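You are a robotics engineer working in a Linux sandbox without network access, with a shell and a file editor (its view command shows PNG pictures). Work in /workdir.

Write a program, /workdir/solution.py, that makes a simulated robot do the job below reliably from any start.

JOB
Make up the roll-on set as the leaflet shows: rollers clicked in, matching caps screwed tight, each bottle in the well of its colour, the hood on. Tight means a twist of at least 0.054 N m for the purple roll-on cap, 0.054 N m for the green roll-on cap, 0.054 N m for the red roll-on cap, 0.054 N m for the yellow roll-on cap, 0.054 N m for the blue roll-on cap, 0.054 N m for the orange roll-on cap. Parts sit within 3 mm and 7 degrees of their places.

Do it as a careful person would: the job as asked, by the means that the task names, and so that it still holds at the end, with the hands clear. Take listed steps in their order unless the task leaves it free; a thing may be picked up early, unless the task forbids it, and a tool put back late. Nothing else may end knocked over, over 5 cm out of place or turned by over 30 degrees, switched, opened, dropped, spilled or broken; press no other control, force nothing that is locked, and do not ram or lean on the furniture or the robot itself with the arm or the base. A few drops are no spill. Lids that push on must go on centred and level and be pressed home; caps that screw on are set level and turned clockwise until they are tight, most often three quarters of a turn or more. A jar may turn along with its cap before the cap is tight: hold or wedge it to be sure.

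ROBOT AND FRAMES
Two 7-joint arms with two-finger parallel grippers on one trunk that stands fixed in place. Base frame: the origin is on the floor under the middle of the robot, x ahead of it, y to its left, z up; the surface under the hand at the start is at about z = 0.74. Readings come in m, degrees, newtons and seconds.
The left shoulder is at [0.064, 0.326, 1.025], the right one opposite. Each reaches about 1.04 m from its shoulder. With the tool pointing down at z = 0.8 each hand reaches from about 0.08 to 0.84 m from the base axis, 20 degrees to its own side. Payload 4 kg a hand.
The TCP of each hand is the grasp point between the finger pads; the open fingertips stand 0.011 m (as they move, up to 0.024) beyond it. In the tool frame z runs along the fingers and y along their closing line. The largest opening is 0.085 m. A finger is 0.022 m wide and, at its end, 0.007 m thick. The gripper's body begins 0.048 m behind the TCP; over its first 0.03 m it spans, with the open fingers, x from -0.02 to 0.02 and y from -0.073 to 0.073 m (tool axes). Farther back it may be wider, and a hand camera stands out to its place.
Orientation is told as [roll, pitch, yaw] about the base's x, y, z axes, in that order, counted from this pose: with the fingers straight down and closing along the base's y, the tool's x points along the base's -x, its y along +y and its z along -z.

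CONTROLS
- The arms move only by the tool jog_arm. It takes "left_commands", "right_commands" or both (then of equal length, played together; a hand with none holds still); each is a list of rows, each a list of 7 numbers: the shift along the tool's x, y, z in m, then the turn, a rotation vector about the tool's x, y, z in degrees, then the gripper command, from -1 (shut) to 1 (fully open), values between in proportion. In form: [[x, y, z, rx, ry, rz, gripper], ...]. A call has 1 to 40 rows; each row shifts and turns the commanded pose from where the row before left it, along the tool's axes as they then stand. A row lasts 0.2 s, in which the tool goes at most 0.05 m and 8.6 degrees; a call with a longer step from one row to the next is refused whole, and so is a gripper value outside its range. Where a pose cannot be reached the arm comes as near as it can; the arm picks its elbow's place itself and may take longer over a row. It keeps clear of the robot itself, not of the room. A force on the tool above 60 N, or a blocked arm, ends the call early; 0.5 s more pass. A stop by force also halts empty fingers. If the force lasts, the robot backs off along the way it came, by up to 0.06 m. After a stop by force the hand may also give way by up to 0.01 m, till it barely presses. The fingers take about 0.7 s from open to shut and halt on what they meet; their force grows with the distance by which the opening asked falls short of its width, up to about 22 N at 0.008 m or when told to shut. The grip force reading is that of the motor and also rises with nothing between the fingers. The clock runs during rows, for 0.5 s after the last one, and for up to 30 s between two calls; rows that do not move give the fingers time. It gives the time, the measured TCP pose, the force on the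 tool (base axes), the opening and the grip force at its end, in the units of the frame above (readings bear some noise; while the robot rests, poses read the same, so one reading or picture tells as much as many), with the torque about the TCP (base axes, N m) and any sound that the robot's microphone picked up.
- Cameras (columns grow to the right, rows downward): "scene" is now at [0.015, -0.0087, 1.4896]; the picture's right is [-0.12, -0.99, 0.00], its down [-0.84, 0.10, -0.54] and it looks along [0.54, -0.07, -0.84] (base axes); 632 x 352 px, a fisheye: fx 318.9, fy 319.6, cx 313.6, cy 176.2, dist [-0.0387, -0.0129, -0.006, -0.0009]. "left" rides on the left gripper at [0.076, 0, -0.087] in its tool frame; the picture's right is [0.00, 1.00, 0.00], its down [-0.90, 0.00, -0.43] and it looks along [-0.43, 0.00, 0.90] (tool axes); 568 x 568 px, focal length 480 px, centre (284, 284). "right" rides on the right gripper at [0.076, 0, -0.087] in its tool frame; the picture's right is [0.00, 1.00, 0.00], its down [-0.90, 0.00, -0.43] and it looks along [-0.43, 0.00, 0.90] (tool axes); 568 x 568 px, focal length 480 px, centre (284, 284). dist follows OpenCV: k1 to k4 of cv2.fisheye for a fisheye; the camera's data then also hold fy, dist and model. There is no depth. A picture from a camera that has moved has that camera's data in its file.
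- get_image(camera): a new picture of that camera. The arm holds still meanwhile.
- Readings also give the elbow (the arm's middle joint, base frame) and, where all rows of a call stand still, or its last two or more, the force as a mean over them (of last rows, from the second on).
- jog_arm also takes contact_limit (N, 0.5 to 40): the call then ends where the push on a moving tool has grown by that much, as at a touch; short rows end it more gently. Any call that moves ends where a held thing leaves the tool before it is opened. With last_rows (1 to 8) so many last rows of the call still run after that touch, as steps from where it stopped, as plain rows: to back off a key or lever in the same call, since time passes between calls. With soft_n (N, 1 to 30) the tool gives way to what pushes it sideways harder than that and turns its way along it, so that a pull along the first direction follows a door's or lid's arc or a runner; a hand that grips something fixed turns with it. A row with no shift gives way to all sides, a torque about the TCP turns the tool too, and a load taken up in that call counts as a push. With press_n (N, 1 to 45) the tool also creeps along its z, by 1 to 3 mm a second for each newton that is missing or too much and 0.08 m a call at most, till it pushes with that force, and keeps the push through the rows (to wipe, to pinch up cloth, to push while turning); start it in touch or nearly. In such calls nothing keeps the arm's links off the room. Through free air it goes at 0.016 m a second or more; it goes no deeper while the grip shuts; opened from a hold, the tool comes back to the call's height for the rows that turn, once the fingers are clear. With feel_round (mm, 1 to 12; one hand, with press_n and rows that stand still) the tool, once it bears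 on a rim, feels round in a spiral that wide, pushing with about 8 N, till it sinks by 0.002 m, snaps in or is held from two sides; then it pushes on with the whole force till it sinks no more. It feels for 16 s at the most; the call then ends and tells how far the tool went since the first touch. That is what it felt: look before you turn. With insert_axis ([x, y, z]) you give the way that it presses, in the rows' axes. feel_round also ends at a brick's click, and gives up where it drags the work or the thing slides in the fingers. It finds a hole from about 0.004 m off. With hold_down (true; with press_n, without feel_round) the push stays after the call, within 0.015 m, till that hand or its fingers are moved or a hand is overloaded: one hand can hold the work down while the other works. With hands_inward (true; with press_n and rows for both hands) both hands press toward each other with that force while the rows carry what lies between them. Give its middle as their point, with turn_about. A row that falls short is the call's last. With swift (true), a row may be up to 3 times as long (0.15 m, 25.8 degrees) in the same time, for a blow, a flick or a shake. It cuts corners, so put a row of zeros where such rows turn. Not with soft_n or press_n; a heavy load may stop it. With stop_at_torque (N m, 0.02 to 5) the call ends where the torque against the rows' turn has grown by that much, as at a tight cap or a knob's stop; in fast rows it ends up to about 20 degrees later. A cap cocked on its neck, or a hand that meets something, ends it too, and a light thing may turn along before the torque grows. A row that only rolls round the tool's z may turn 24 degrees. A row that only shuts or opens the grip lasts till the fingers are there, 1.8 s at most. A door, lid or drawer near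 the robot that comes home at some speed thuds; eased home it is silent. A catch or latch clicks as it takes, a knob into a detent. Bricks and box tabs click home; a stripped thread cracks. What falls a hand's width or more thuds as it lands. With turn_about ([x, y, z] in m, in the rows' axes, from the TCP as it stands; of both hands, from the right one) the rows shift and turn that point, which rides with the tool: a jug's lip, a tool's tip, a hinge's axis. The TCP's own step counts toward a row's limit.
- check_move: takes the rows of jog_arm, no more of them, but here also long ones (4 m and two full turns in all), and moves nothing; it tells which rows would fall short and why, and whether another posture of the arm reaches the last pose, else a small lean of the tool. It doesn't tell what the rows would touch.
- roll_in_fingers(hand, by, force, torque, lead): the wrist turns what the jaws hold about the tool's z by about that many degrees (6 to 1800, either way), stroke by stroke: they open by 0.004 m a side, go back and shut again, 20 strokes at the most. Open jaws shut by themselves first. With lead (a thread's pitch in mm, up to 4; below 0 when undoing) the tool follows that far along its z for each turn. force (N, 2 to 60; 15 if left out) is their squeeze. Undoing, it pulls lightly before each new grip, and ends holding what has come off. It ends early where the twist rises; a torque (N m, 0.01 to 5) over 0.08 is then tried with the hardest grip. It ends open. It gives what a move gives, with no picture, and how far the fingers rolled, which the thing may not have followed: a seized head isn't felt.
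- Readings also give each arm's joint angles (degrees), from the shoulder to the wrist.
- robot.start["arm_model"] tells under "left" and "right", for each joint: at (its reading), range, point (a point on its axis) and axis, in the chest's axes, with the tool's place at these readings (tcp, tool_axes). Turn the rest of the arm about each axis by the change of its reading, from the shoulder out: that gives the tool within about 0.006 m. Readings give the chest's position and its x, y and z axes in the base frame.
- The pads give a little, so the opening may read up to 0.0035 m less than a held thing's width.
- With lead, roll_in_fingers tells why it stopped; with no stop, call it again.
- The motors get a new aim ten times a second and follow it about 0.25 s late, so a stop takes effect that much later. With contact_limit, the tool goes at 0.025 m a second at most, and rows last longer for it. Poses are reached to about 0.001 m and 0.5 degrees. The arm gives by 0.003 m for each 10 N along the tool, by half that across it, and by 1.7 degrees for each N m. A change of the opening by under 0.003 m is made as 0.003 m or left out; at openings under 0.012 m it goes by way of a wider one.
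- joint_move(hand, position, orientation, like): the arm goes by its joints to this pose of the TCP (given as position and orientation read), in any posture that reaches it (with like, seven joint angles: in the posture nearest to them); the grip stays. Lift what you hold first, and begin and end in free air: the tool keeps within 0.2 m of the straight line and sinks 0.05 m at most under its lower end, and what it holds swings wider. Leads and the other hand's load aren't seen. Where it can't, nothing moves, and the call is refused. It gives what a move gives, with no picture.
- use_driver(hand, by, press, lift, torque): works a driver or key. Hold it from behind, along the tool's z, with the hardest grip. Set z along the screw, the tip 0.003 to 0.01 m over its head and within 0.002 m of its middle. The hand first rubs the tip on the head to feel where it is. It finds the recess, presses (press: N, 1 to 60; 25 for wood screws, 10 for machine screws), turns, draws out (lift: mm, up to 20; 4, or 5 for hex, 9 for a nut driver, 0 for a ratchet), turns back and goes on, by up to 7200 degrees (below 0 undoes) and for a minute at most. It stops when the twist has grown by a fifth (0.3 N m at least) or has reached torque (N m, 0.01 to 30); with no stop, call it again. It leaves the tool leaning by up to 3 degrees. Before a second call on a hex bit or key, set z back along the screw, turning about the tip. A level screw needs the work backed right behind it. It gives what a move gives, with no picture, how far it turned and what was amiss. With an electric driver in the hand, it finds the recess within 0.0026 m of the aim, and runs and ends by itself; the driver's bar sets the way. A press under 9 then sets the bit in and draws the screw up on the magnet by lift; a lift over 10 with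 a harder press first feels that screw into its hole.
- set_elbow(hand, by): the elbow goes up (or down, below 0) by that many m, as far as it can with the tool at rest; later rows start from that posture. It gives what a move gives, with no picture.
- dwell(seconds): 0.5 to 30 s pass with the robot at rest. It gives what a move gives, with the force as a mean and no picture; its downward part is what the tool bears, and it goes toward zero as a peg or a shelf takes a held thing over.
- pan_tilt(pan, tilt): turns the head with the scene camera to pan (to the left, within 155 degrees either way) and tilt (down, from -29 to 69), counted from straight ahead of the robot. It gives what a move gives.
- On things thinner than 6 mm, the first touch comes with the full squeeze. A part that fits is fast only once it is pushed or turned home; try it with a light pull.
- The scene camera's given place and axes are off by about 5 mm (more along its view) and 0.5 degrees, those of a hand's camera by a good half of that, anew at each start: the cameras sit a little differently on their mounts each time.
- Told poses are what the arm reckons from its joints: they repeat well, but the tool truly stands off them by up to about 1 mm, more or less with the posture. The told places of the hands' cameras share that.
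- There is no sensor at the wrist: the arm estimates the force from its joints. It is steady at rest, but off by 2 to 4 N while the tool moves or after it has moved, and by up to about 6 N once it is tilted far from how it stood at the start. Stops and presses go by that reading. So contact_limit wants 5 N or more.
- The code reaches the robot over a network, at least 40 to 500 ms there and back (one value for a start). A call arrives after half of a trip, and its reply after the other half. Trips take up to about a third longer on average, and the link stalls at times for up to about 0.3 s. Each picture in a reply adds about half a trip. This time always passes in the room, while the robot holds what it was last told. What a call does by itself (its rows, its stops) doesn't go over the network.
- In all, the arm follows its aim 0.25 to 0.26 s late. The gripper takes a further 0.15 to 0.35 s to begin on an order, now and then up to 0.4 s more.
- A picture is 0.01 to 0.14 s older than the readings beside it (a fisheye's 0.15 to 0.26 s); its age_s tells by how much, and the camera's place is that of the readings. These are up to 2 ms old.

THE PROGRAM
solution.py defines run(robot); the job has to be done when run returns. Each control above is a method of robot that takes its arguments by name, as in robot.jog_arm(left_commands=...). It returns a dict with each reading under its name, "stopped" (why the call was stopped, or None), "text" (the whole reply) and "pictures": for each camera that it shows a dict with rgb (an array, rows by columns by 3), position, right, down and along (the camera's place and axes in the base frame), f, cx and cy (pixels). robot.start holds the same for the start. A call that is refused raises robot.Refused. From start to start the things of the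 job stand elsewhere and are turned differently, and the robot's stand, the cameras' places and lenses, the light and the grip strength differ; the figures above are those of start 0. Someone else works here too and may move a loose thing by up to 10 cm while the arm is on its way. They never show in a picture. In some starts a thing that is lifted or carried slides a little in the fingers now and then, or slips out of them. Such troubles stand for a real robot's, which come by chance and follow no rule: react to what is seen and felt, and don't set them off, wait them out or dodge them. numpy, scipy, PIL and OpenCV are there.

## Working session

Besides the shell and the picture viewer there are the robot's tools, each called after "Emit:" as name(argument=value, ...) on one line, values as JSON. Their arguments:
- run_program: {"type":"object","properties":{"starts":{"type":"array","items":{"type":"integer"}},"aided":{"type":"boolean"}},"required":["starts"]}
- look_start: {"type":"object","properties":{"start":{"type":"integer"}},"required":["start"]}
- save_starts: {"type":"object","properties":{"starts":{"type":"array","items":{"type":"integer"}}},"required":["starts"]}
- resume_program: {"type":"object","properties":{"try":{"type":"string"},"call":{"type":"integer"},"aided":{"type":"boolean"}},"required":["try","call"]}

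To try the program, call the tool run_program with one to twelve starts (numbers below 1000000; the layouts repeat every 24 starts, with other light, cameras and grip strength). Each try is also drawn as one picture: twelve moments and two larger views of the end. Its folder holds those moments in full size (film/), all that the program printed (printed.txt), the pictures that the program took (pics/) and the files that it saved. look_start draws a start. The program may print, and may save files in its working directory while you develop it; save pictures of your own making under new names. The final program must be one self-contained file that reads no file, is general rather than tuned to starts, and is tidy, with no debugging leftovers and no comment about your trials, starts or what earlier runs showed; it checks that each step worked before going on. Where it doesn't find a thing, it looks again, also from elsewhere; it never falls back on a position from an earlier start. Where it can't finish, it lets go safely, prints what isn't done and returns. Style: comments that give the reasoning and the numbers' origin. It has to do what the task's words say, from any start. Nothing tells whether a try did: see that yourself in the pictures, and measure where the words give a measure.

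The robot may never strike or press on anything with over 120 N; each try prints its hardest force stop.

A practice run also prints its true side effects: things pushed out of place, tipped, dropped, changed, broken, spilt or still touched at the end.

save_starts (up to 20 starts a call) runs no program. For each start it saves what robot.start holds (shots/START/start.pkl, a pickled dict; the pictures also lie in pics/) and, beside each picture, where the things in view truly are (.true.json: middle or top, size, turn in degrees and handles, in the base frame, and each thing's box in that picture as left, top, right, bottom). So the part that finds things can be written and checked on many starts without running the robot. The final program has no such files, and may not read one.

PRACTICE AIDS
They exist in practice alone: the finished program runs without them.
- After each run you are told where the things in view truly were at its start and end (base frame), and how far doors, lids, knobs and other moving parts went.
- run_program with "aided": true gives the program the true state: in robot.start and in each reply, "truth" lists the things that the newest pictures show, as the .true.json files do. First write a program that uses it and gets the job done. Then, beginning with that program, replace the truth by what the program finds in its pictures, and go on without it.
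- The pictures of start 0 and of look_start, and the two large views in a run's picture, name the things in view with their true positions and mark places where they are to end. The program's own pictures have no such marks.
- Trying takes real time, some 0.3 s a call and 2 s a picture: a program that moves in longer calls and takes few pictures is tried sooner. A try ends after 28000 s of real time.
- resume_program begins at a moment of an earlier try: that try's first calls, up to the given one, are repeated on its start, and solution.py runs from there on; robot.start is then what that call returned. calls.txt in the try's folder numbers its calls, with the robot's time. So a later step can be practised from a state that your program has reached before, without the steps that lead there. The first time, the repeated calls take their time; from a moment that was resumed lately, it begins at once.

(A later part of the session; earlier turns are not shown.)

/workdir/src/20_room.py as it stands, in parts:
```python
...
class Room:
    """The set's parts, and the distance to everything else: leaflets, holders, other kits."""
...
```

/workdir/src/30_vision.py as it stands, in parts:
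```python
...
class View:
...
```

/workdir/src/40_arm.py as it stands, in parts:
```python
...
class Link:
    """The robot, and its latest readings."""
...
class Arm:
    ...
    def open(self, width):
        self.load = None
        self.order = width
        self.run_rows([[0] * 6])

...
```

Emit:
run_program(starts=[0,1,2,3,4,5,6,7,8,9,10,11], aided=true)

```text
start 0: the program ran to its end; ended at 137 s after 59 calls; force stops 0; side effects: none; picture: runs/015_start0/film.png
truly, at the start (base frame, m): dark wooden plinth middle [0.635, 0.033, 0.747], turned -80.0 degrees; bamboo well block middle [0.381, -0.014, 0.755], turned 92.0 degrees; purple lavender roll-on bottle middle [0.491, 0.045, 0.771], turned -160.0 degrees; green tea tree roll-on bottle middle [0.746, 0.183, 0.771], turned 131.0 degrees; red rosehip roll-on bottle middle [0.657, 0.281, 0.771], turned -136.0 degrees; yellow chamomile roll-on bottle middle [0.559, -0.008, 0.771], turned -81.0 degrees; blue juniper roll-on bottle middle [0.515, 0.149, 0.771], turned 110.0 degrees; orange neroli roll-on bottle middle [0.714, 0.243, 0.771], turned 38.0 degrees; clear display hood middle [0.748, 0.01, 0.794], turned -94.0 degrees; white roller insert middle [0.764, -0.155, 0.747], turned 47.0 degrees; white roller insert middle [0.674, -0.119, 0.746], turned -174.0 degrees; white roller insert middle [0.609, -0.114, 0.746], turned 29.0 degrees; white roller insert middle [0.39, -0.17, 0.746], turned 80.0 degrees; white roller insert middle [0.784, -0.239, 0.746], turned 87.0 degrees; white roller insert middle [0.493, 0.091, 0.747], turned -102.0 degrees; purple roll-on cap middle [0.457, -0.225, 0.75], turned 156.0 degrees
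truly, at the end (base frame, m): dark wooden plinth middle [0.635, 0.033, 0.747], turned -80.0 degrees; bamboo well block middle [0.381, -0.014, 0.755], turned 92.0 degrees; purple lavender roll-on bottle middle [0.491, 0.045, 0.771], turned -160.0 degrees; green tea tree roll-on bottle middle [0.746, 0.183, 0.771], turned 131.0 degrees; red rosehip roll-on bottle middle [0.657, 0.281, 0.771], turned -136.0 degrees; yellow chamomile roll-on bottle middle [0.559, -0.008, 0.771], turned -81.0 degrees; blue juniper roll-on bottle middle [0.515, 0.149, 0.771], turned 110.0 degrees; orange neroli roll-on bottle middle [0.714, 0.243, 0.771], turned 38.0 degrees; clear display hood middle [0.748, 0.01, 0.794], turned -94.0 degrees; purple roll-on cap middle [0.457, -0.225, 0.75], turned 156.0 degrees; green roll-on cap middle [0.627, 0.221, 0.75], turned -141.0 degrees; red roll-on cap middle [0.497, 0.312, 0.75], turned -44.0 degrees; yellow roll-on cap middle [0.497, -0.043, 0.75], turned 127.0 degrees; blue roll-on cap middle [0.365, -0.278, 0.75], turned -46.0 degrees; orange roll-on cap middle [0.576, 0.266, 0.75], turned 49.0 degrees; black spray button middle [0.522, -0.52, 0.746], turned -90.0 degrees

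start 1: the program ran to its end; ended at 137 s after 58 calls; force stops 0; side effects: none; picture: runs/015_start1/film.png
truly, at the start (base frame, m): dark wooden plinth middle [0.7, -0.075, 0.747], turned -92.0 degrees; bamboo well block middle [0.576, 0.002, 0.755], turned 89.0 degrees; purple lavender roll-on bottle middle [0.603, 0.142, 0.771], turned 79.0 degrees; green tea tree roll-on bottle middle [0.465, 0.119, 0.771], turned 58.0 degrees; red rosehip roll-on bottle middle [0.729, 0.137, 0.771], turned 123.0 degrees; yellow chamomile roll-on bottle middle [0.487, 0.05, 0.771], turned -125.0 degrees; blue juniper roll-on bottle middle [0.65, 0.227, 0.771], turned -28.0 degrees; orange neroli roll-on bottle middle [0.616, 0.313, 0.771], turned -132.0 degrees; clear display hood middle [0.789, -0.021, 0.794], turned -90.0 degrees; white roller insert middle [0.573, -0.157, 0.746], turned 108.0 degrees; white roller insert middle [0.568, -0.319, 0.746], turned 30.0 degrees; white roller insert middle [0.545, -0.219, 0.746], turned 145.0 degrees; white roller insert middle [0.619, -0.281, 0.746], turned -94.0 degrees; white roller insert middle [0.762, -0.275, 0.746], turned -50.0 degrees; white roller insert middle [0.509, -0.123, 0.746], turned 146.0 degrees; purple roll-on cap middle [0.59, -0.203, 0.75], turned 139.0 degrees
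truly, at the end (base frame, m): dark wooden plinth middle [0.7, -0.075, 0.747], turned -92.0 degrees; bamboo well block middle [0.576, 0.002, 0.755], turned 89.0 degrees; purple lavender roll-on bottle middle [0.603, 0.142, 0.771], turned 79.0 degrees; green tea tree roll-on bottle middle [0.465, 0.119, 0.771], turned 58.0 degrees; red rosehip roll-on bottle middle [0.729, 0.137, 0.771], turned 123.0 degrees; yellow chamomile roll-on bottle middle [0.487, 0.05, 0.771], turned -125.0 degrees; blue juniper roll-on bottle middle [0.65, 0.227, 0.771], turned -28.0 degrees; orange neroli roll-on bottle middle [0.616, 0.313, 0.771], turned -132.0 degrees; clear display hood middle [0.789, -0.021, 0.794], turned -90.0 degrees; white roller insert middle [0.568, -0.319, 0.746], turned 30.0 degrees; purple roll-on cap middle [0.59, -0.203, 0.75], turned 139.0 degrees; red roll-on cap middle [0.523, 0.114, 0.75], turned -57.0 degrees; blue roll-on cap middle [0.512, -0.064, 0.75], turned -153.0 degrees; ring rest middle [0.595, -0.445, 0.748], turned -90.0 degrees; tall gold cap middle [0.595, -0.63, 0.757], turned -90.0 degrees; purple scent flask middle [0.65, -0.53, 0.779], turned -90.0 degrees

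start 2: the program ran to its end; ended at 129 s after 58 calls; force stops 0; side effects: none; picture: runs/015_start2/film.png
truly, at the start (base frame, m): dark wooden plinth middle [0.675, -0.04, 0.747], turned -90.0 degrees; bamboo well block middle [0.605, 0.019, 0.755], turned -91.0 degrees; purple lavender roll-on bottle middle [0.711, 0.113, 0.771], turned -72.0 degrees; green tea tree roll-on bottle middle [0.653, 0.236, 0.771], turned 44.0 degrees; red rosehip roll-on bottle middle [0.577, 0.257, 0.771], turned 70.0 degrees; yellow chamomile roll-on bottle middle [0.673, 0.309, 0.771], turned -148.0 degrees; blue juniper roll-on bottle middle [0.582, 0.367, 0.771], turned 161.0 degrees; orange neroli roll-on bottle middle [0.61, 0.19, 0.771], turned -41.0 degrees; clear display hood middle [0.765, -0.054, 0.794], turned -100.0 degrees; white roller insert middle [0.699, -0.39, 0.746], turned 61.0 degrees; white roller insert middle [0.789, -0.25, 0.746], turned -86.0 degrees; white roller insert middle [0.508, -0.098, 0.746], turned -56.0 degrees; white roller insert middle [0.541, -0.266, 0.746], turned 107.0 degrees; white roller insert middle [0.593, -0.134, 0.746], turned -42.0 degrees; white roller insert middle [0.531, -0.152, 0.746], turned 170.0 degrees; purple roll-on cap middle [0.583, -0.332, 0.75], turned 18.0 degrees
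truly, at the end (base frame, m): dark wooden plinth middle [0.675, -0.04, 0.747], turned -90.0 degrees; bamboo well block middle [0.605, 0.019, 0.755], turned -91.0 degrees; purple lavender roll-on bottle middle [0.711, 0.113, 0.771], turned -72.0 degrees; green tea tree roll-on bottle middle [0.653, 0.236, 0.771], turned 44.0 degrees; red rosehip roll-on bottle middle [0.577, 0.257, 0.771], turned 70.0 degrees; yellow chamomile roll-on bottle middle [0.673, 0.309, 0.771], turned -148.0 degrees; blue juniper roll-on bottle middle [0.582, 0.367, 0.771], turned 161.0 degrees; orange neroli roll-on bottle middle [0.61, 0.19, 0.771], turned -41.0 degrees; clear display hood middle [0.765, -0.054, 0.794], turned -100.0 degrees; purple roll-on cap middle [0.583, -0.332, 0.75], turned 18.0 degrees; green roll-on cap middle [0.438, 0.294, 0.75], turned 125.0 degrees; red roll-on cap middle [0.535, 0.116, 0.75], turned -37.0 degrees; yellow roll-on cap middle [0.773, -0.209, 0.75], turned 121.0 degrees; blue roll-on cap middle [0.609, -0.385, 0.75], turned -35.0 degrees; orange roll-on cap middle [0.463, -0.035, 0.75], turned 81.0 degrees; white neck ring middle [0.595, -0.445, 0.756], turned -90.0 degrees

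start 3: the program ran to its end; ended at 119 s after 58 calls; force stops 0; side effects: none; picture: runs/015_start3/film.png
truly, at the start (base frame, m): dark wooden plinth middle [0.641, -0.084, 0.747], turned -79.0 degrees; bamboo well block middle [0.539, -0.087, 0.755], turned -87.0 degrees; purple lavender roll-on bottle middle [0.368, -0.074, 0.771], turned -47.0 degrees; green tea tree roll-on bottle middle [0.509, 0.167, 0.771], turned 168.0 degrees; red rosehip roll-on bottle middle [0.589, 0.187, 0.771], turned 16.0 degrees; yellow chamomile roll-on bottle middle [0.648, 0.114, 0.771], turned 118.0 degrees; blue juniper roll-on bottle middle [0.55, 0.055, 0.771], turned -49.0 degrees; orange neroli roll-on bottle middle [0.476, -0.04, 0.771], turned 123.0 degrees; clear display hood middle [0.75, -0.08, 0.794], turned -93.0 degrees; white roller insert middle [0.757, -0.283, 0.746], turned 41.0 degrees; white roller insert middle [0.534, -0.256, 0.746], turned -123.0 degrees; white roller insert middle [0.476, -0.191, 0.746], turned -44.0 degrees; white roller insert middle [0.726, -0.232, 0.746], turned -35.0 degrees; purple roll-on cap middle [0.664, -0.421, 0.75], turned -4.0 degrees; green roll-on cap middle [0.43, 0.188, 0.75], turned 28.0 degrees; red roll-on cap middle [0.479, -0.146, 0.75], turned -76.0 degrees
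truly, at the end (base frame, m): dark wooden plinth middle [0.641, -0.084, 0.747], turned -79.0 degrees; bamboo well block middle [0.539, -0.087, 0.755], turned -87.0 degrees; purple lavender roll-on bottle middle [0.368, -0.074, 0.771], turned -47.0 degrees; green tea tree roll-on bottle middle [0.509, 0.167, 0.771], turned 168.0 degrees; red rosehip roll-on bottle middle [0.589, 0.187, 0.771], turned 16.0 degrees; yellow chamomile roll-on bottle middle [0.648, 0.114, 0.771], turned 118.0 degrees; blue juniper roll-on bottle middle [0.55, 0.055, 0.771], turned -49.0 degrees; orange neroli roll-on bottle middle [0.476, -0.04, 0.771], turned 123.0 degrees; clear display hood middle [0.75, -0.08, 0.794], turned -93.0 degrees; purple roll-on cap middle [0.664, -0.421, 0.75], turned -4.0 degrees; green roll-on cap middle [0.43, 0.188, 0.75], turned 28.0 degrees; red roll-on cap middle [0.479, -0.146, 0.75], turned -76.0 degrees; yellow roll-on cap middle [0.451, -0.097, 0.75], turned 85.0 degrees; blue roll-on cap middle [0.431, -0.167, 0.75], turned -23.0 degrees; orange roll-on cap middle [0.375, 0.011, 0.75], turned 179.0 degrees; ring rest middle [0.545, -0.495, 0.748], turned -90.0 degrees

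start 4: the program ran to its end; ended at 125 s after 58 calls; force stops 0; side effects: none; picture: runs/015_start4/film.png
truly, at the start (base frame, m): dark wooden plinth middle [0.605, -0.086, 0.747], turned -88.0 degrees; bamboo well block middle [0.395, -0.168, 0.755], turned 2.0 degrees; purple lavender roll-on bottle middle [0.619, 0.159, 0.771], turned 136.0 degrees; green tea tree roll-on bottle middle [0.374, -0.058, 0.771], turned 89.0 degrees; red rosehip roll-on bottle middle [0.623, 0.282, 0.771], turned 73.0 degrees; yellow chamomile roll-on bottle middle [0.632, 0.062, 0.771], turned 67.0 degrees; blue juniper roll-on bottle middle [0.652, 0.204, 0.771], turned -118.0 degrees; orange neroli roll-on bottle middle [0.529, -0.028, 0.771], turned 85.0 degrees; clear display hood middle [0.744, -0.092, 0.794], turned -87.0 degrees; white roller insert middle [0.465, -0.25, 0.746], turned -154.0 degrees; white roller insert middle [0.668, -0.221, 0.747], turned -153.0 degrees; white roller insert middle [0.681, -0.15, 0.746], turned 22.0 degrees; white roller insert middle [0.77, -0.285, 0.746], turned -160.0 degrees; white roller insert middle [0.523, -0.216, 0.746], turned 164.0 degrees; white roller insert middle [0.674, -0.075, 0.746], turned 118.0 degrees; purple roll-on cap middle [0.482, -0.29, 0.75], turned 84.0 degrees
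truly, at the end (base frame, m): dark wooden plinth middle [0.605, -0.086, 0.747], turned -88.0 degrees; bamboo well block middle [0.395, -0.168, 0.755], turned 2.0 degrees; purple lavender roll-on bottle middle [0.619, 0.159, 0.771], turned 136.0 degrees; green tea tree roll-on bottle middle [0.374, -0.058, 0.771], turned 89.0 degrees; red rosehip roll-on bottle middle [0.623, 0.282, 0.771], turned 73.0 degrees; yellow chamomile roll-on bottle middle [0.632, 0.062, 0.771], turned 67.0 degrees; blue juniper roll-on bottle middle [0.652, 0.204, 0.771], turned -118.0 degrees; orange neroli roll-on bottle middle [0.529, -0.028, 0.771], turned 85.0 degrees; clear display hood middle [0.744, -0.092, 0.794], turned -87.0 degrees; purple roll-on cap middle [0.482, -0.29, 0.75], turned 84.0 degrees; green roll-on cap middle [0.74, 0.095, 0.75], turned -35.0 degrees; red roll-on cap middle [0.399, 0.092, 0.75], turned -11.0 degrees; yellow roll-on cap middle [0.531, -0.102, 0.75], turned 127.0 degrees; blue roll-on cap middle [0.332, -0.253, 0.75], turned 31.0 degrees; orange roll-on cap middle [0.529, 0.096, 0.75], turned 152.0 degrees; ring rest middle [0.545, -0.495, 0.748], turned -90.0 degrees

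start 5: the program ran to its end; ended at 119 s after 60 calls; force stops 0; side effects: none; picture: runs/015_start5/film.png
truly, at the start (base frame, m): dark wooden plinth middle [0.629, 0.002, 0.747], turned -90.0 degrees; bamboo well block middle [0.426, 0.034, 0.755], turned 175.0 degrees; purple lavender roll-on bottle middle [0.57, 0.381, 0.771], turned 156.0 degrees; green tea tree roll-on bottle middle [0.497, 0.285, 0.771], turned 10.0 degrees; red rosehip roll-on bottle middle [0.6, 0.157, 0.771], turned 57.0 degrees; yellow chamomile roll-on bottle middle [0.65, 0.215, 0.771], turned -163.0 degrees; blue juniper roll-on bottle middle [0.412, 0.206, 0.771], turned 173.0 degrees; orange neroli roll-on bottle middle [0.622, 0.279, 0.771], turned 101.0 degrees; clear display hood middle [0.736, -0.02, 0.794], turned -81.0 degrees; white roller insert middle [0.685, -0.305, 0.746], turned 99.0 degrees; white roller insert middle [0.451, -0.134, 0.746], turned 149.0 degrees; white roller insert middle [0.543, -0.037, 0.746], turned -112.0 degrees; white roller insert middle [0.655, -0.342, 0.746], turned 54.0 degrees; white roller insert middle [0.697, -0.196, 0.746], turned 27.0 degrees; purple roll-on cap middle [0.535, -0.099, 0.75], turned -96.0 degrees; green roll-on cap middle [0.611, 0.405, 0.75], turned 89.0 degrees
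truly, at the end (base frame, m): dark wooden plinth middle [0.629, 0.002, 0.747], turned -90.0 degrees; bamboo well block middle [0.426, 0.034, 0.755], turned 175.0 degrees; purple lavender roll-on bottle middle [0.57, 0.381, 0.771], turned 156.0 degrees; green tea tree roll-on bottle middle [0.497, 0.285, 0.771], turned 10.0 degrees; red rosehip roll-on bottle middle [0.6, 0.157, 0.771], turned 57.0 degrees; yellow chamomile roll-on bottle middle [0.65, 0.215, 0.771], turned -163.0 degrees; blue juniper roll-on bottle middle [0.412, 0.206, 0.771], turned 173.0 degrees; orange neroli roll-on bottle middle [0.622, 0.279, 0.771], turned 101.0 degrees; clear display hood middle [0.736, -0.02, 0.794], turned -81.0 degrees; purple roll-on cap middle [0.535, -0.099, 0.75], turned -96.0 degrees; green roll-on cap middle [0.611, 0.405, 0.75], turned 89.0 degrees; red roll-on cap middle [0.754, 0.204, 0.75], turned -13.0 degrees; yellow roll-on cap middle [0.485, -0.26, 0.75], turned -74.0 degrees; blue roll-on cap middle [0.542, -0.18, 0.75], turned -111.0 degrees; orange roll-on cap middle [0.654, 0.162, 0.75], turned 72.0 degrees; black spray button middle [0.522, -0.52, 0.746], turned -90.0 degrees

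start 6: the program ran to its end; ended at 120 s after 58 calls; force stops 0; side effects: none; picture: runs/015_start6/film.png
truly, at the start (base frame, m): dark wooden plinth middle [0.734, -0.067, 0.747], turned -91.0 degrees; bamboo well block middle [0.539, -0.098, 0.755], turned -155.0 degrees; purple lavender roll-on bottle middle [0.846, 0.126, 0.771], turned -168.0 degrees; green tea tree roll-on bottle middle [0.606, 0.151, 0.771], turned 118.0 degrees; red rosehip roll-on bottle middle [0.56, 0.054, 0.771], turned 176.0 degrees; yellow chamomile roll-on bottle middle [0.641, 0.272, 0.771], turned -145.0 degrees; blue juniper roll-on bottle middle [0.5, 0.264, 0.771], turned -115.0 degrees; orange neroli roll-on bottle middle [0.616, -0.01, 0.771], turned -178.0 degrees; clear display hood middle [0.832, -0.12, 0.794], turned -88.0 degrees; white roller insert middle [0.646, -0.282, 0.747], turned 128.0 degrees; white roller insert middle [0.648, -0.342, 0.746], turned -122.0 degrees; white roller insert middle [0.524, -0.278, 0.746], turned 168.0 degrees; white roller insert middle [0.621, -0.442, 0.746], turned -50.0 degrees; white roller insert middle [0.627, -0.192, 0.746], turned -12.0 degrees; white roller insert middle [0.755, -0.223, 0.746], turned -14.0 degrees; purple roll-on cap middle [0.56, -0.326, 0.75], turned -134.0 degrees
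truly, at the end (base frame, m): dark wooden plinth middle [0.734, -0.067, 0.747], turned -91.0 degrees; bamboo well block middle [0.539, -0.098, 0.755], turned -155.0 degrees; purple lavender roll-on bottle middle [0.846, 0.126, 0.771], turned -168.0 degrees; green tea tree roll-on bottle middle [0.606, 0.151, 0.771], turned 118.0 degrees; red rosehip roll-on bottle middle [0.56, 0.054, 0.771], turned 176.0 degrees; yellow chamomile roll-on bottle middle [0.641, 0.272, 0.771], turned -145.0 degrees; blue juniper roll-on bottle middle [0.5, 0.264, 0.771], turned -115.0 degrees; orange neroli roll-on bottle middle [0.616, -0.01, 0.771], turned -178.0 degrees; clear display hood middle [0.832, -0.12, 0.794], turned -88.0 degrees; purple roll-on cap middle [0.56, -0.326, 0.75], turned -134.0 degrees; green roll-on cap middle [0.643, 0.032, 0.75], turned 102.0 degrees; red roll-on cap middle [0.721, 0.186, 0.75], turned -85.0 degrees; yellow roll-on cap middle [0.715, -0.217, 0.75], turned 124.0 degrees; blue roll-on cap middle [0.637, -0.386, 0.75], turned 172.0 degrees; orange roll-on cap middle [0.661, 0.107, 0.75], turned -55.0 degrees; white neck ring middle [0.645, -0.495, 0.756], turned -90.0 degrees

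start 7: the program ran to its end; ended at 120 s after 58 calls; force stops 0; side effects: none; picture: runs/015_start7/film.png
truly, at the start (base frame, m): dark wooden plinth middle [0.625, 0.01, 0.747], turned -90.0 degrees; bamboo well block middle [0.45, -0.048, 0.755], turned -167.0 degrees; purple lavender roll-on bottle middle [0.6, 0.323, 0.771], turned 164.0 degrees; green tea tree roll-on bottle middle [0.695, -0.073, 0.771], turned 147.0 degrees; red rosehip roll-on bottle middle [0.614, 0.163, 0.771], turned -48.0 degrees; yellow chamomile roll-on bottle middle [0.414, 0.051, 0.771], turned -116.0 degrees; blue juniper roll-on bottle middle [0.629, 0.209, 0.771], turned 81.0 degrees; orange neroli roll-on bottle middle [0.464, 0.049, 0.771], turned 137.0 degrees; clear display hood middle [0.752, 0.058, 0.794], turned -88.0 degrees; white roller insert middle [0.687, -0.01, 0.746], turned 35.0 degrees; white roller insert middle [0.567, -0.31, 0.746], turned -131.0 degrees; white roller insert middle [0.755, -0.153, 0.746], turned 38.0 degrees; white roller insert middle [0.559, 0.109, 0.746], turned 173.0 degrees; white roller insert middle [0.54, 0.036, 0.746], turned 159.0 degrees; white roller insert middle [0.754, -0.071, 0.747], turned 93.0 degrees; purple roll-on cap middle [0.433, -0.345, 0.75], turned -96.0 degrees
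truly, at the end (base frame, m): dark wooden plinth middle [0.625, 0.01, 0.747], turned -90.0 degrees; bamboo well block middle [0.45, -0.048, 0.755], turned -167.0 degrees; purple lavender roll-on bottle middle [0.6, 0.323, 0.771], turned 164.0 degrees; green tea tree roll-on bottle middle [0.695, -0.073, 0.771], turned 147.0 degrees; red rosehip roll-on bottle middle [0.614, 0.163, 0.771], turned -48.0 degrees; yellow chamomile roll-on bottle middle [0.414, 0.051, 0.771], turned -116.0 degrees; blue juniper roll-on bottle middle [0.629, 0.209, 0.771], turned 81.0 degrees; orange neroli roll-on bottle middle [0.464, 0.049, 0.771], turned 137.0 degrees; clear display hood middle [0.752, 0.058, 0.794], turned -88.0 degrees; purple roll-on cap middle [0.433, -0.345, 0.75], turned -96.0 degrees; green roll-on cap middle [0.654, 0.375, 0.75], turned 83.0 degrees; red roll-on cap middle [0.729, 0.232, 0.75], turned 70.0 degrees; yellow roll-on cap middle [0.515, -0.212, 0.75], turned 84.0 degrees; blue roll-on cap middle [0.321, -0.208, 0.75], turned -77.0 degrees; orange roll-on cap middle [0.502, 0.256, 0.75], turned 87.0 degrees; black spray button middle [0.522, -0.52, 0.746], turned -90.0 degrees

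start 8: the program ran to its end; ended at 119 s after 58 calls; force stops 0; side effects: none; picture: runs/015_start8/film.png
truly, at the start (base frame, m): dark wooden plinth middle [0.689, 0.025, 0.747], turned -96.0 degrees; bamboo well block middle [0.604, 0.002, 0.755], turned -93.0 degrees; purple lavender roll-on bottle middle [0.428, 0.082, 0.771], turned 45.0 degrees; green tea tree roll-on bottle middle [0.746, 0.372, 0.771], turned 78.0 degrees; red rosehip roll-on bottle middle [0.555, 0.279, 0.771], turned 54.0 degrees; yellow chamomile roll-on bottle middle [0.613, 0.285, 0.771], turned 72.0 degrees; blue juniper roll-on bottle middle [0.594, 0.162, 0.771], turned 66.0 degrees; orange neroli roll-on bottle middle [0.779, 0.271, 0.771], turned -161.0 degrees; clear display hood middle [0.782, -0.012, 0.794], turned -87.0 degrees; white roller insert middle [0.572, -0.136, 0.746], turned 164.0 degrees; white roller insert middle [0.728, -0.127, 0.746], turned 24.0 degrees; white roller insert middle [0.601, -0.203, 0.746], turned -141.0 degrees; white roller insert middle [0.78, -0.154, 0.746], turned 162.0 degrees; white roller insert middle [0.532, -0.091, 0.746], turned 68.0 degrees; white roller insert middle [0.424, -0.098, 0.746], turned -110.0 degrees; purple roll-on cap middle [0.394, -0.261, 0.75], turned 55.0 degrees
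truly, at the end (base frame, m): dark wooden plinth middle [0.689, 0.025, 0.747], turned -96.0 degrees; bamboo well block middle [0.604, 0.002, 0.755], turned -93.0 degrees; purple lavender roll-on bottle middle [0.428, 0.082, 0.771], turned 45.0 degrees; green tea tree roll-on bottle middle [0.746, 0.372, 0.771], turned 78.0 degrees; red rosehip roll-on bottle middle [0.555, 0.279, 0.771], turned 54.0 degrees; yellow chamomile roll-on bottle middle [0.613, 0.285, 0.771], turned 72.0 degrees; blue juniper roll-on bottle middle [0.594, 0.162, 0.771], turned 66.0 degrees; orange neroli roll-on bottle middle [0.779, 0.271, 0.771], turned -161.0 degrees; clear display hood middle [0.782, -0.012, 0.794], turned -87.0 degrees; purple roll-on cap middle [0.394, -0.261, 0.75], turned 55.0 degrees; green roll-on cap middle [0.705, 0.223, 0.75], turned -79.0 degrees; red roll-on cap middle [0.542, 0.159, 0.75], turned -25.0 degrees; yellow roll-on cap middle [0.502, -0.292, 0.75], turned 63.0 degrees; blue roll-on cap middle [0.512, -0.141, 0.75], turned 123.0 degrees; orange roll-on cap middle [0.516, 0.014, 0.75], turned -113.0 degrees; tall gold cap middle [0.595, -0.58, 0.757], turned -90.0 degrees

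start 9: the program ran to its end; ended at 120 s after 58 calls; force stops 0; side effects: none; picture: runs/015_start9/film.png
truly, at the start (base frame, m): dark wooden plinth middle [0.626, -0.159, 0.747], turned -87.0 degrees; bamboo well block middle [0.475, 0.045, 0.755], turned 176.0 degrees; purple lavender roll-on bottle middle [0.726, -0.123, 0.771], turned 121.0 degrees; green tea tree roll-on bottle middle [0.743, 0.099, 0.771], turned 149.0 degrees; red rosehip roll-on bottle middle [0.644, 0.103, 0.771], turned -143.0 degrees; yellow chamomile roll-on bottle middle [0.533, -0.104, 0.771], turned -41.0 degrees; blue juniper roll-on bottle middle [0.689, 0.067, 0.771], turned 147.0 degrees; orange neroli roll-on bottle middle [0.746, -0.007, 0.771], turned -83.0 degrees; clear display hood middle [0.407, -0.252, 0.794], turned -87.0 degrees; white roller insert middle [0.753, -0.222, 0.746], turned 123.0 degrees; white roller insert middle [0.714, -0.065, 0.746], turned 123.0 degrees; white roller insert middle [0.751, -0.315, 0.746], turned -170.0 degrees; white roller insert middle [0.465, -0.021, 0.746], turned 124.0 degrees; white roller insert middle [0.709, -0.278, 0.746], turned 82.0 degrees; purple roll-on cap middle [0.696, -0.229, 0.75], turned 102.0 degrees; green roll-on cap middle [0.492, 0.156, 0.75], turned -81.0 degrees
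truly, at the end (base frame, m): dark wooden plinth middle [0.626, -0.159, 0.747], turned -87.0 degrees; bamboo well block middle [0.475, 0.045, 0.755], turned 176.0 degrees; purple lavender roll-on bottle middle [0.726, -0.123, 0.771], turned 121.0 degrees; green tea tree roll-on bottle middle [0.743, 0.099, 0.771], turned 149.0 degrees; red rosehip roll-on bottle middle [0.644, 0.103, 0.771], turned -143.0 degrees; yellow chamomile roll-on bottle middle [0.533, -0.104, 0.771], turned -41.0 degrees; blue juniper roll-on bottle middle [0.689, 0.067, 0.771], turned 147.0 degrees; orange neroli roll-on bottle middle [0.746, -0.007, 0.771], turned -83.0 degrees; clear display hood middle [0.407, -0.252, 0.794], turned -87.0 degrees; green roll-on cap middle [0.492, 0.156, 0.75], turned -81.0 degrees; red roll-on cap middle [0.64, 0.021, 0.75], turned -26.0 degrees; yellow roll-on cap middle [0.545, -0.39, 0.75], turned 117.0 degrees; orange roll-on cap middle [0.652, 0.235, 0.75], turned -163.0 degrees; ring rest middle [0.545, -0.545, 0.748], turned -90.0 degrees; purple tester lipstick middle [0.622, 0.536, 0.777], turned -98.0 degrees; purple scent flask middle [0.6, -0.63, 0.779], turned -90.0 degrees

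start 10: the program ran to its end; ended at 117 s after 58 calls; force stops 0; side effects: none; picture: runs/015_start10/film.png
truly, at the start (base frame, m): dark wooden plinth middle [0.625, -0.09, 0.747], turned -90.0 degrees; bamboo well block middle [0.525, -0.09, 0.755], turned -90.0 degrees; purple lavender roll-on bottle middle [0.764, 0.15, 0.771], turned 81.0 degrees; green tea tree roll-on bottle middle [0.387, 0.221, 0.771], turned -139.0 degrees; red rosehip roll-on bottle middle [0.599, 0.201, 0.771], turned 25.0 degrees; yellow chamomile roll-on bottle middle [0.379, 0.012, 0.771], turned -26.0 degrees; blue juniper roll-on bottle middle [0.684, -0.072, 0.771], turned -7.0 degrees; orange neroli roll-on bottle middle [0.454, -0.029, 0.771], turned 35.0 degrees; clear display hood middle [0.735, -0.09, 0.794], turned -90.0 degrees; white roller insert middle [0.571, -0.111, 0.746], turned 95.0 degrees; white roller insert middle [0.706, -0.262, 0.746], turned 65.0 degrees; white roller insert middle [0.403, -0.104, 0.746], turned -5.0 degrees; white roller insert middle [0.58, -0.243, 0.746], turned -141.0 degrees; white roller insert middle [0.669, -0.444, 0.746], turned 61.0 degrees; purple roll-on cap middle [0.447, -0.107, 0.75], turned -22.0 degrees; green roll-on cap middle [0.473, 0.026, 0.75], turned -89.0 degrees
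truly, at the end (base frame, m): dark wooden plinth middle [0.625, -0.09, 0.747], turned -90.0 degrees; bamboo well block middle [0.525, -0.09, 0.755], turned -90.0 degrees; purple lavender roll-on bottle middle [0.764, 0.15, 0.771], turned 81.0 degrees; green tea tree roll-on bottle middle [0.387, 0.221, 0.771], turned -139.0 degrees; red rosehip roll-on bottle middle [0.599, 0.201, 0.771], turned 25.0 degrees; yellow chamomile roll-on bottle middle [0.379, 0.012, 0.771], turned -26.0 degrees; blue juniper roll-on bottle middle [0.684, -0.072, 0.771], turned -7.0 degrees; orange neroli roll-on bottle middle [0.454, -0.029, 0.771], turned 35.0 degrees; clear display hood middle [0.735, -0.09, 0.794], turned -90.0 degrees; white roller insert middle [0.531, -0.444, 0.746], turned 175.0 degrees; purple roll-on cap middle [0.447, -0.107, 0.75], turned -22.0 degrees; green roll-on cap middle [0.473, 0.026, 0.75], turned -89.0 degrees; red roll-on cap middle [0.713, 0.282, 0.75], turned -55.0 degrees; yellow roll-on cap middle [0.536, -0.241, 0.75], turned 83.0 degrees; blue roll-on cap middle [0.366, -0.183, 0.75], turned 106.0 degrees; orange roll-on cap middle [0.689, 0.059, 0.75], turned 81.0 degrees

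start 11: the program ran to its end; ended at 114 s after 58 calls; force stops 0; side effects: none; picture: runs/015_start11/film.png
truly, at the start (base frame, m): dark wooden plinth middle [0.672, -0.123, 0.747], turned -93.0 degrees; bamboo well block middle [0.582, -0.193, 0.755], turned 83.0 degrees; purple lavender roll-on bottle middle [0.528, -0.007, 0.771], turned 135.0 degrees; green tea tree roll-on bottle middle [0.474, -0.128, 0.771], turned 43.0 degrees; red rosehip roll-on bottle middle [0.456, -0.014, 0.771], turned 146.0 degrees; yellow chamomile roll-on bottle middle [0.709, 0.113, 0.771], turned 113.0 degrees; blue juniper roll-on bottle middle [0.565, 0.136, 0.771], turned 18.0 degrees; orange neroli roll-on bottle middle [0.703, 0.156, 0.771], turned -8.0 degrees; clear display hood middle [0.762, -0.135, 0.794], turned -86.0 degrees; white roller insert middle [0.78, -0.318, 0.746], turned -49.0 degrees; white roller insert middle [0.492, -0.078, 0.746], turned -31.0 degrees; white roller insert middle [0.557, -0.335, 0.746], turned 19.0 degrees; white roller insert middle [0.553, -0.459, 0.746], turned -174.0 degrees; white roller insert middle [0.435, -0.387, 0.746], turned 94.0 degrees; purple roll-on cap middle [0.615, -0.467, 0.75], turned -103.0 degrees; green roll-on cap middle [0.649, 0.08, 0.75], turned -49.0 degrees
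truly, at the end (base frame, m): dark wooden plinth middle [0.672, -0.123, 0.747], turned -93.0 degrees; bamboo well block middle [0.582, -0.193, 0.755], turned 83.0 degrees; purple lavender roll-on bottle middle [0.528, -0.007, 0.771], turned 135.0 degrees; green tea tree roll-on bottle middle [0.474, -0.128, 0.771], turned 43.0 degrees; red rosehip roll-on bottle middle [0.456, -0.014, 0.771], turned 146.0 degrees; yellow chamomile roll-on bottle middle [0.709, 0.113, 0.771], turned 113.0 degrees; blue juniper roll-on bottle middle [0.565, 0.136, 0.771], turned 18.0 degrees; orange neroli roll-on bottle middle [0.703, 0.156, 0.771], turned -8.0 degrees; clear display hood middle [0.762, -0.135, 0.794], turned -86.0 degrees; white roller insert middle [0.557, -0.335, 0.746], turned 19.0 degrees; white roller insert middle [0.435, -0.387, 0.746], turned 94.0 degrees; green roll-on cap middle [0.649, 0.08, 0.75], turned -49.0 degrees; red roll-on cap middle [0.635, 0.129, 0.75], turned 8.0 degrees; yellow roll-on cap middle [0.37, -0.344, 0.75], turned -70.0 degrees; blue roll-on cap middle [0.471, -0.243, 0.75], turned 85.0 degrees; orange roll-on cap middle [0.603, 0.196, 0.75], turned 89.0 degrees
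```

```bash
cd /workdir; cat runs/015_start*/printed.txt | head; cat > tools/off.py <<'E'
import pickle,glob,sys,time,os
for _f in sorted(glob.glob('/workdir/src/*.py')): exec(compile(open(_f).read(),_f,'exec'))
np.set_printoptions(precision=4,suppress=True,linewidth=190)
def readlog(d):
    out=[]
    with open(f'/workdir/runs/{d}/log.pkl','rb') as f:
        while True:
            try: out.append(pickle.load(f))
            except (EOFError,pickle.UnpicklingError): return out
class FakeRobot:
    class Refused(Exception): pass
    def __init__(s,start): s.start=start
def truth_list(r):
    T=(r.get('truth') if isinstance(r,dict) else None) or []
    return T['things'] if isinstance(T,dict) else T
def load(d):
    L=readlog(d); link=Link(FakeRobot(L[0][2])); room=Room(); arms={n:Arm(link,room,n) for n in ('left','right')}
    views=[]; truth={}
    for i,(name,k,r) in enumerate(L):
        if isinstance(r,str): continue
        if 'left_position' in r: link.readings=r
        for t in truth_list(r): truth[(t['name'],)+(tuple(t['centre']) if 'insert' in t['name'] else ())]=t
        if name=='get_image' and k['camera']!='scene':
            a=arms[k['camera']]; v=View(r['pictures'][a.name]['rgb'],a.camera,a.pose,a.width); v.arm=a.name; v.n=i; v.truth=truth_list(r); v.width=a.width; views.append(v)
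    return views,list(truth.values()),arms
def sheet(ims,cols,name='/tmp/m.png',scale=1.0):
    ims=[cv2.resize(i,None,fx=scale,fy=scale,interpolation=cv2.INTER_AREA if scale<1 else cv2.INTER_CUBIC) for i in ims]
    ims=[np.dstack([i]*3) if i.ndim==2 else i for i in ims]
    ims+=[0*ims[0]]*(-len(ims)%cols)
    cv2.imwrite(name,np.vstack([np.hstack(ims[i:i+cols]) for i in range(0,len(ims),cols)]).astype(np.uint8)[:,:,::-1])
E
python3 - <<'E'
exec(open('/workdir/tools/off.py').read())
V,T,A=load('015_start6')
sheet([v.rgb for v in V],5,scale=0.6)
for t in T: print(t['name'],t['centre'],t['size'])
for s in range(12):
    V,T,A=load(f'015_start{s}')
    print(s,' '.join('%s%d,%d,%d'%(v.arm[0],*(100*np.r_[(m:=np.median(np.log(v.rgb[200:400,150:420]+4.).reshape(-1,3),0))[0],m[1]-m[0],m[2]-m[0]])) for v in V[::2]))
E
```

```text
dark wooden plinth [0.734, -0.067, 0.747] [0.236, 0.06, 0.014]
bamboo well block [0.539, -0.098, 0.755] [0.216, 0.038, 0.03]
purple lavender roll-on bottle [0.846, 0.126, 0.771] [0.02, 0.02, 0.062]
green tea tree roll-on bottle [0.606, 0.151, 0.771] [0.02, 0.02, 0.062]
red rosehip roll-on bottle [0.56, 0.054, 0.771] [0.02, 0.02, 0.062]
yellow chamomile roll-on bottle [0.641, 0.272, 0.771] [0.02, 0.02, 0.062]
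blue juniper roll-on bottle [0.5, 0.264, 0.771] [0.02, 0.02, 0.062]
orange neroli roll-on bottle [0.616, -0.01, 0.771] [0.02, 0.02, 0.062]
clear display hood [0.832, -0.12, 0.794] [0.224, 0.046, 0.108]
white roller insert [0.646, -0.282, 0.747] [0.013, 0.013, 0.019]
white roller insert [0.648, -0.342, 0.746] [0.013, 0.013, 0.019]
white roller insert [0.524, -0.278, 0.746] [0.013, 0.013, 0.019]
white roller insert [0.621, -0.442, 0.746] [0.013, 0.013, 0.019]
white roller insert [0.627, -0.192, 0.746] [0.013, 0.013, 0.019]
white roller insert [0.755, -0.223, 0.746] [0.013, 0.013, 0.019]
purple roll-on cap [0.56, -0.326, 0.75] [0.02, 0.02, 0.025]
green roll-on cap [0.643, 0.032, 0.75] [0.02, 0.02, 0.025]
red roll-on cap [0.721, 0.186, 0.75] [0.02, 0.02, 0.025]
yellow roll-on cap [0.715, -0.217, 0.75] [0.02, 0.02, 0.025]
blue roll-on cap [0.637, -0.386, 0.75] [0.02, 0.02, 0.025]
white neck ring [0.645, -0.495, 0.756] [0.027, 0.027, 0.004]
roller holder [0.725, -0.315, 0.747] [0.114, 0.078, 0.014]
leaflet [0.989, -0.075, 0.873] [0.42, 0.193, 0.265]
0 l478,0,-13 l482,0,-13 l477,0,-13 r492,-9,-29 r486,-10,-29 r476,-9,-29 r491,-10,-27
1 l475,-23,-61 l489,-25,-66 l477,-27,-67 r500,-19,-56 r485,-20,-58 r473,-23,-53 r503,-20,-55
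2 l478,-10,-29 l496,-14,-39 l486,-15,-43 r493,-12,-35 r481,-13,-39 r457,-14,-28 r490,-12,-36
3 l478,-9,-32 l485,-16,-44 l470,-16,-43 r503,-14,-40 r482,-16,-42 r489,-16,-42 r490,-15,-40
4 l468,-11,-30 l491,-17,-46 l477,-18,-48 r490,-15,-43 r478,-16,-45 r480,-15,-44 r482,-15,-45
5 l468,-12,-37 l470,-12,-38 l458,-14,-41 r482,-11,-37 r474,-12,-41 r467,-12,-41 r471,-13,-40
6 l496,-9,-19 l492,-17,-53 l478,-18,-55 r474,-14,-44 r474,-15,-46 r469,-14,-45 r476,-15,-43
7 l488,-22,-64 l493,-25,-68 l489,-26,-69 r494,-23,-64 r486,-24,-66 r467,-23,-66 r491,-23,-66
8 l499,-17,-38 l488,-16,-39 l498,-17,-38 r489,-13,-34 r489,-14,-35 r464,-13,-24 r499,-12,-33
9 l463,-8,-13 l470,-21,-57 l468,-20,-50 r470,-20,-56 r456,-18,-50 r452,-25,-65 r451,-23,-57
10 l485,-15,-36 l497,-20,-53 l499,-20,-51 r487,-15,-46 r489,-17,-48 r475,-19,-53 r482,-16,-48
11 l485,-9,-28 l506,-21,-58 l501,-23,-57 r513,-26,-64 r507,-27,-66 r493,-27,-64 r517,-26,-63
```

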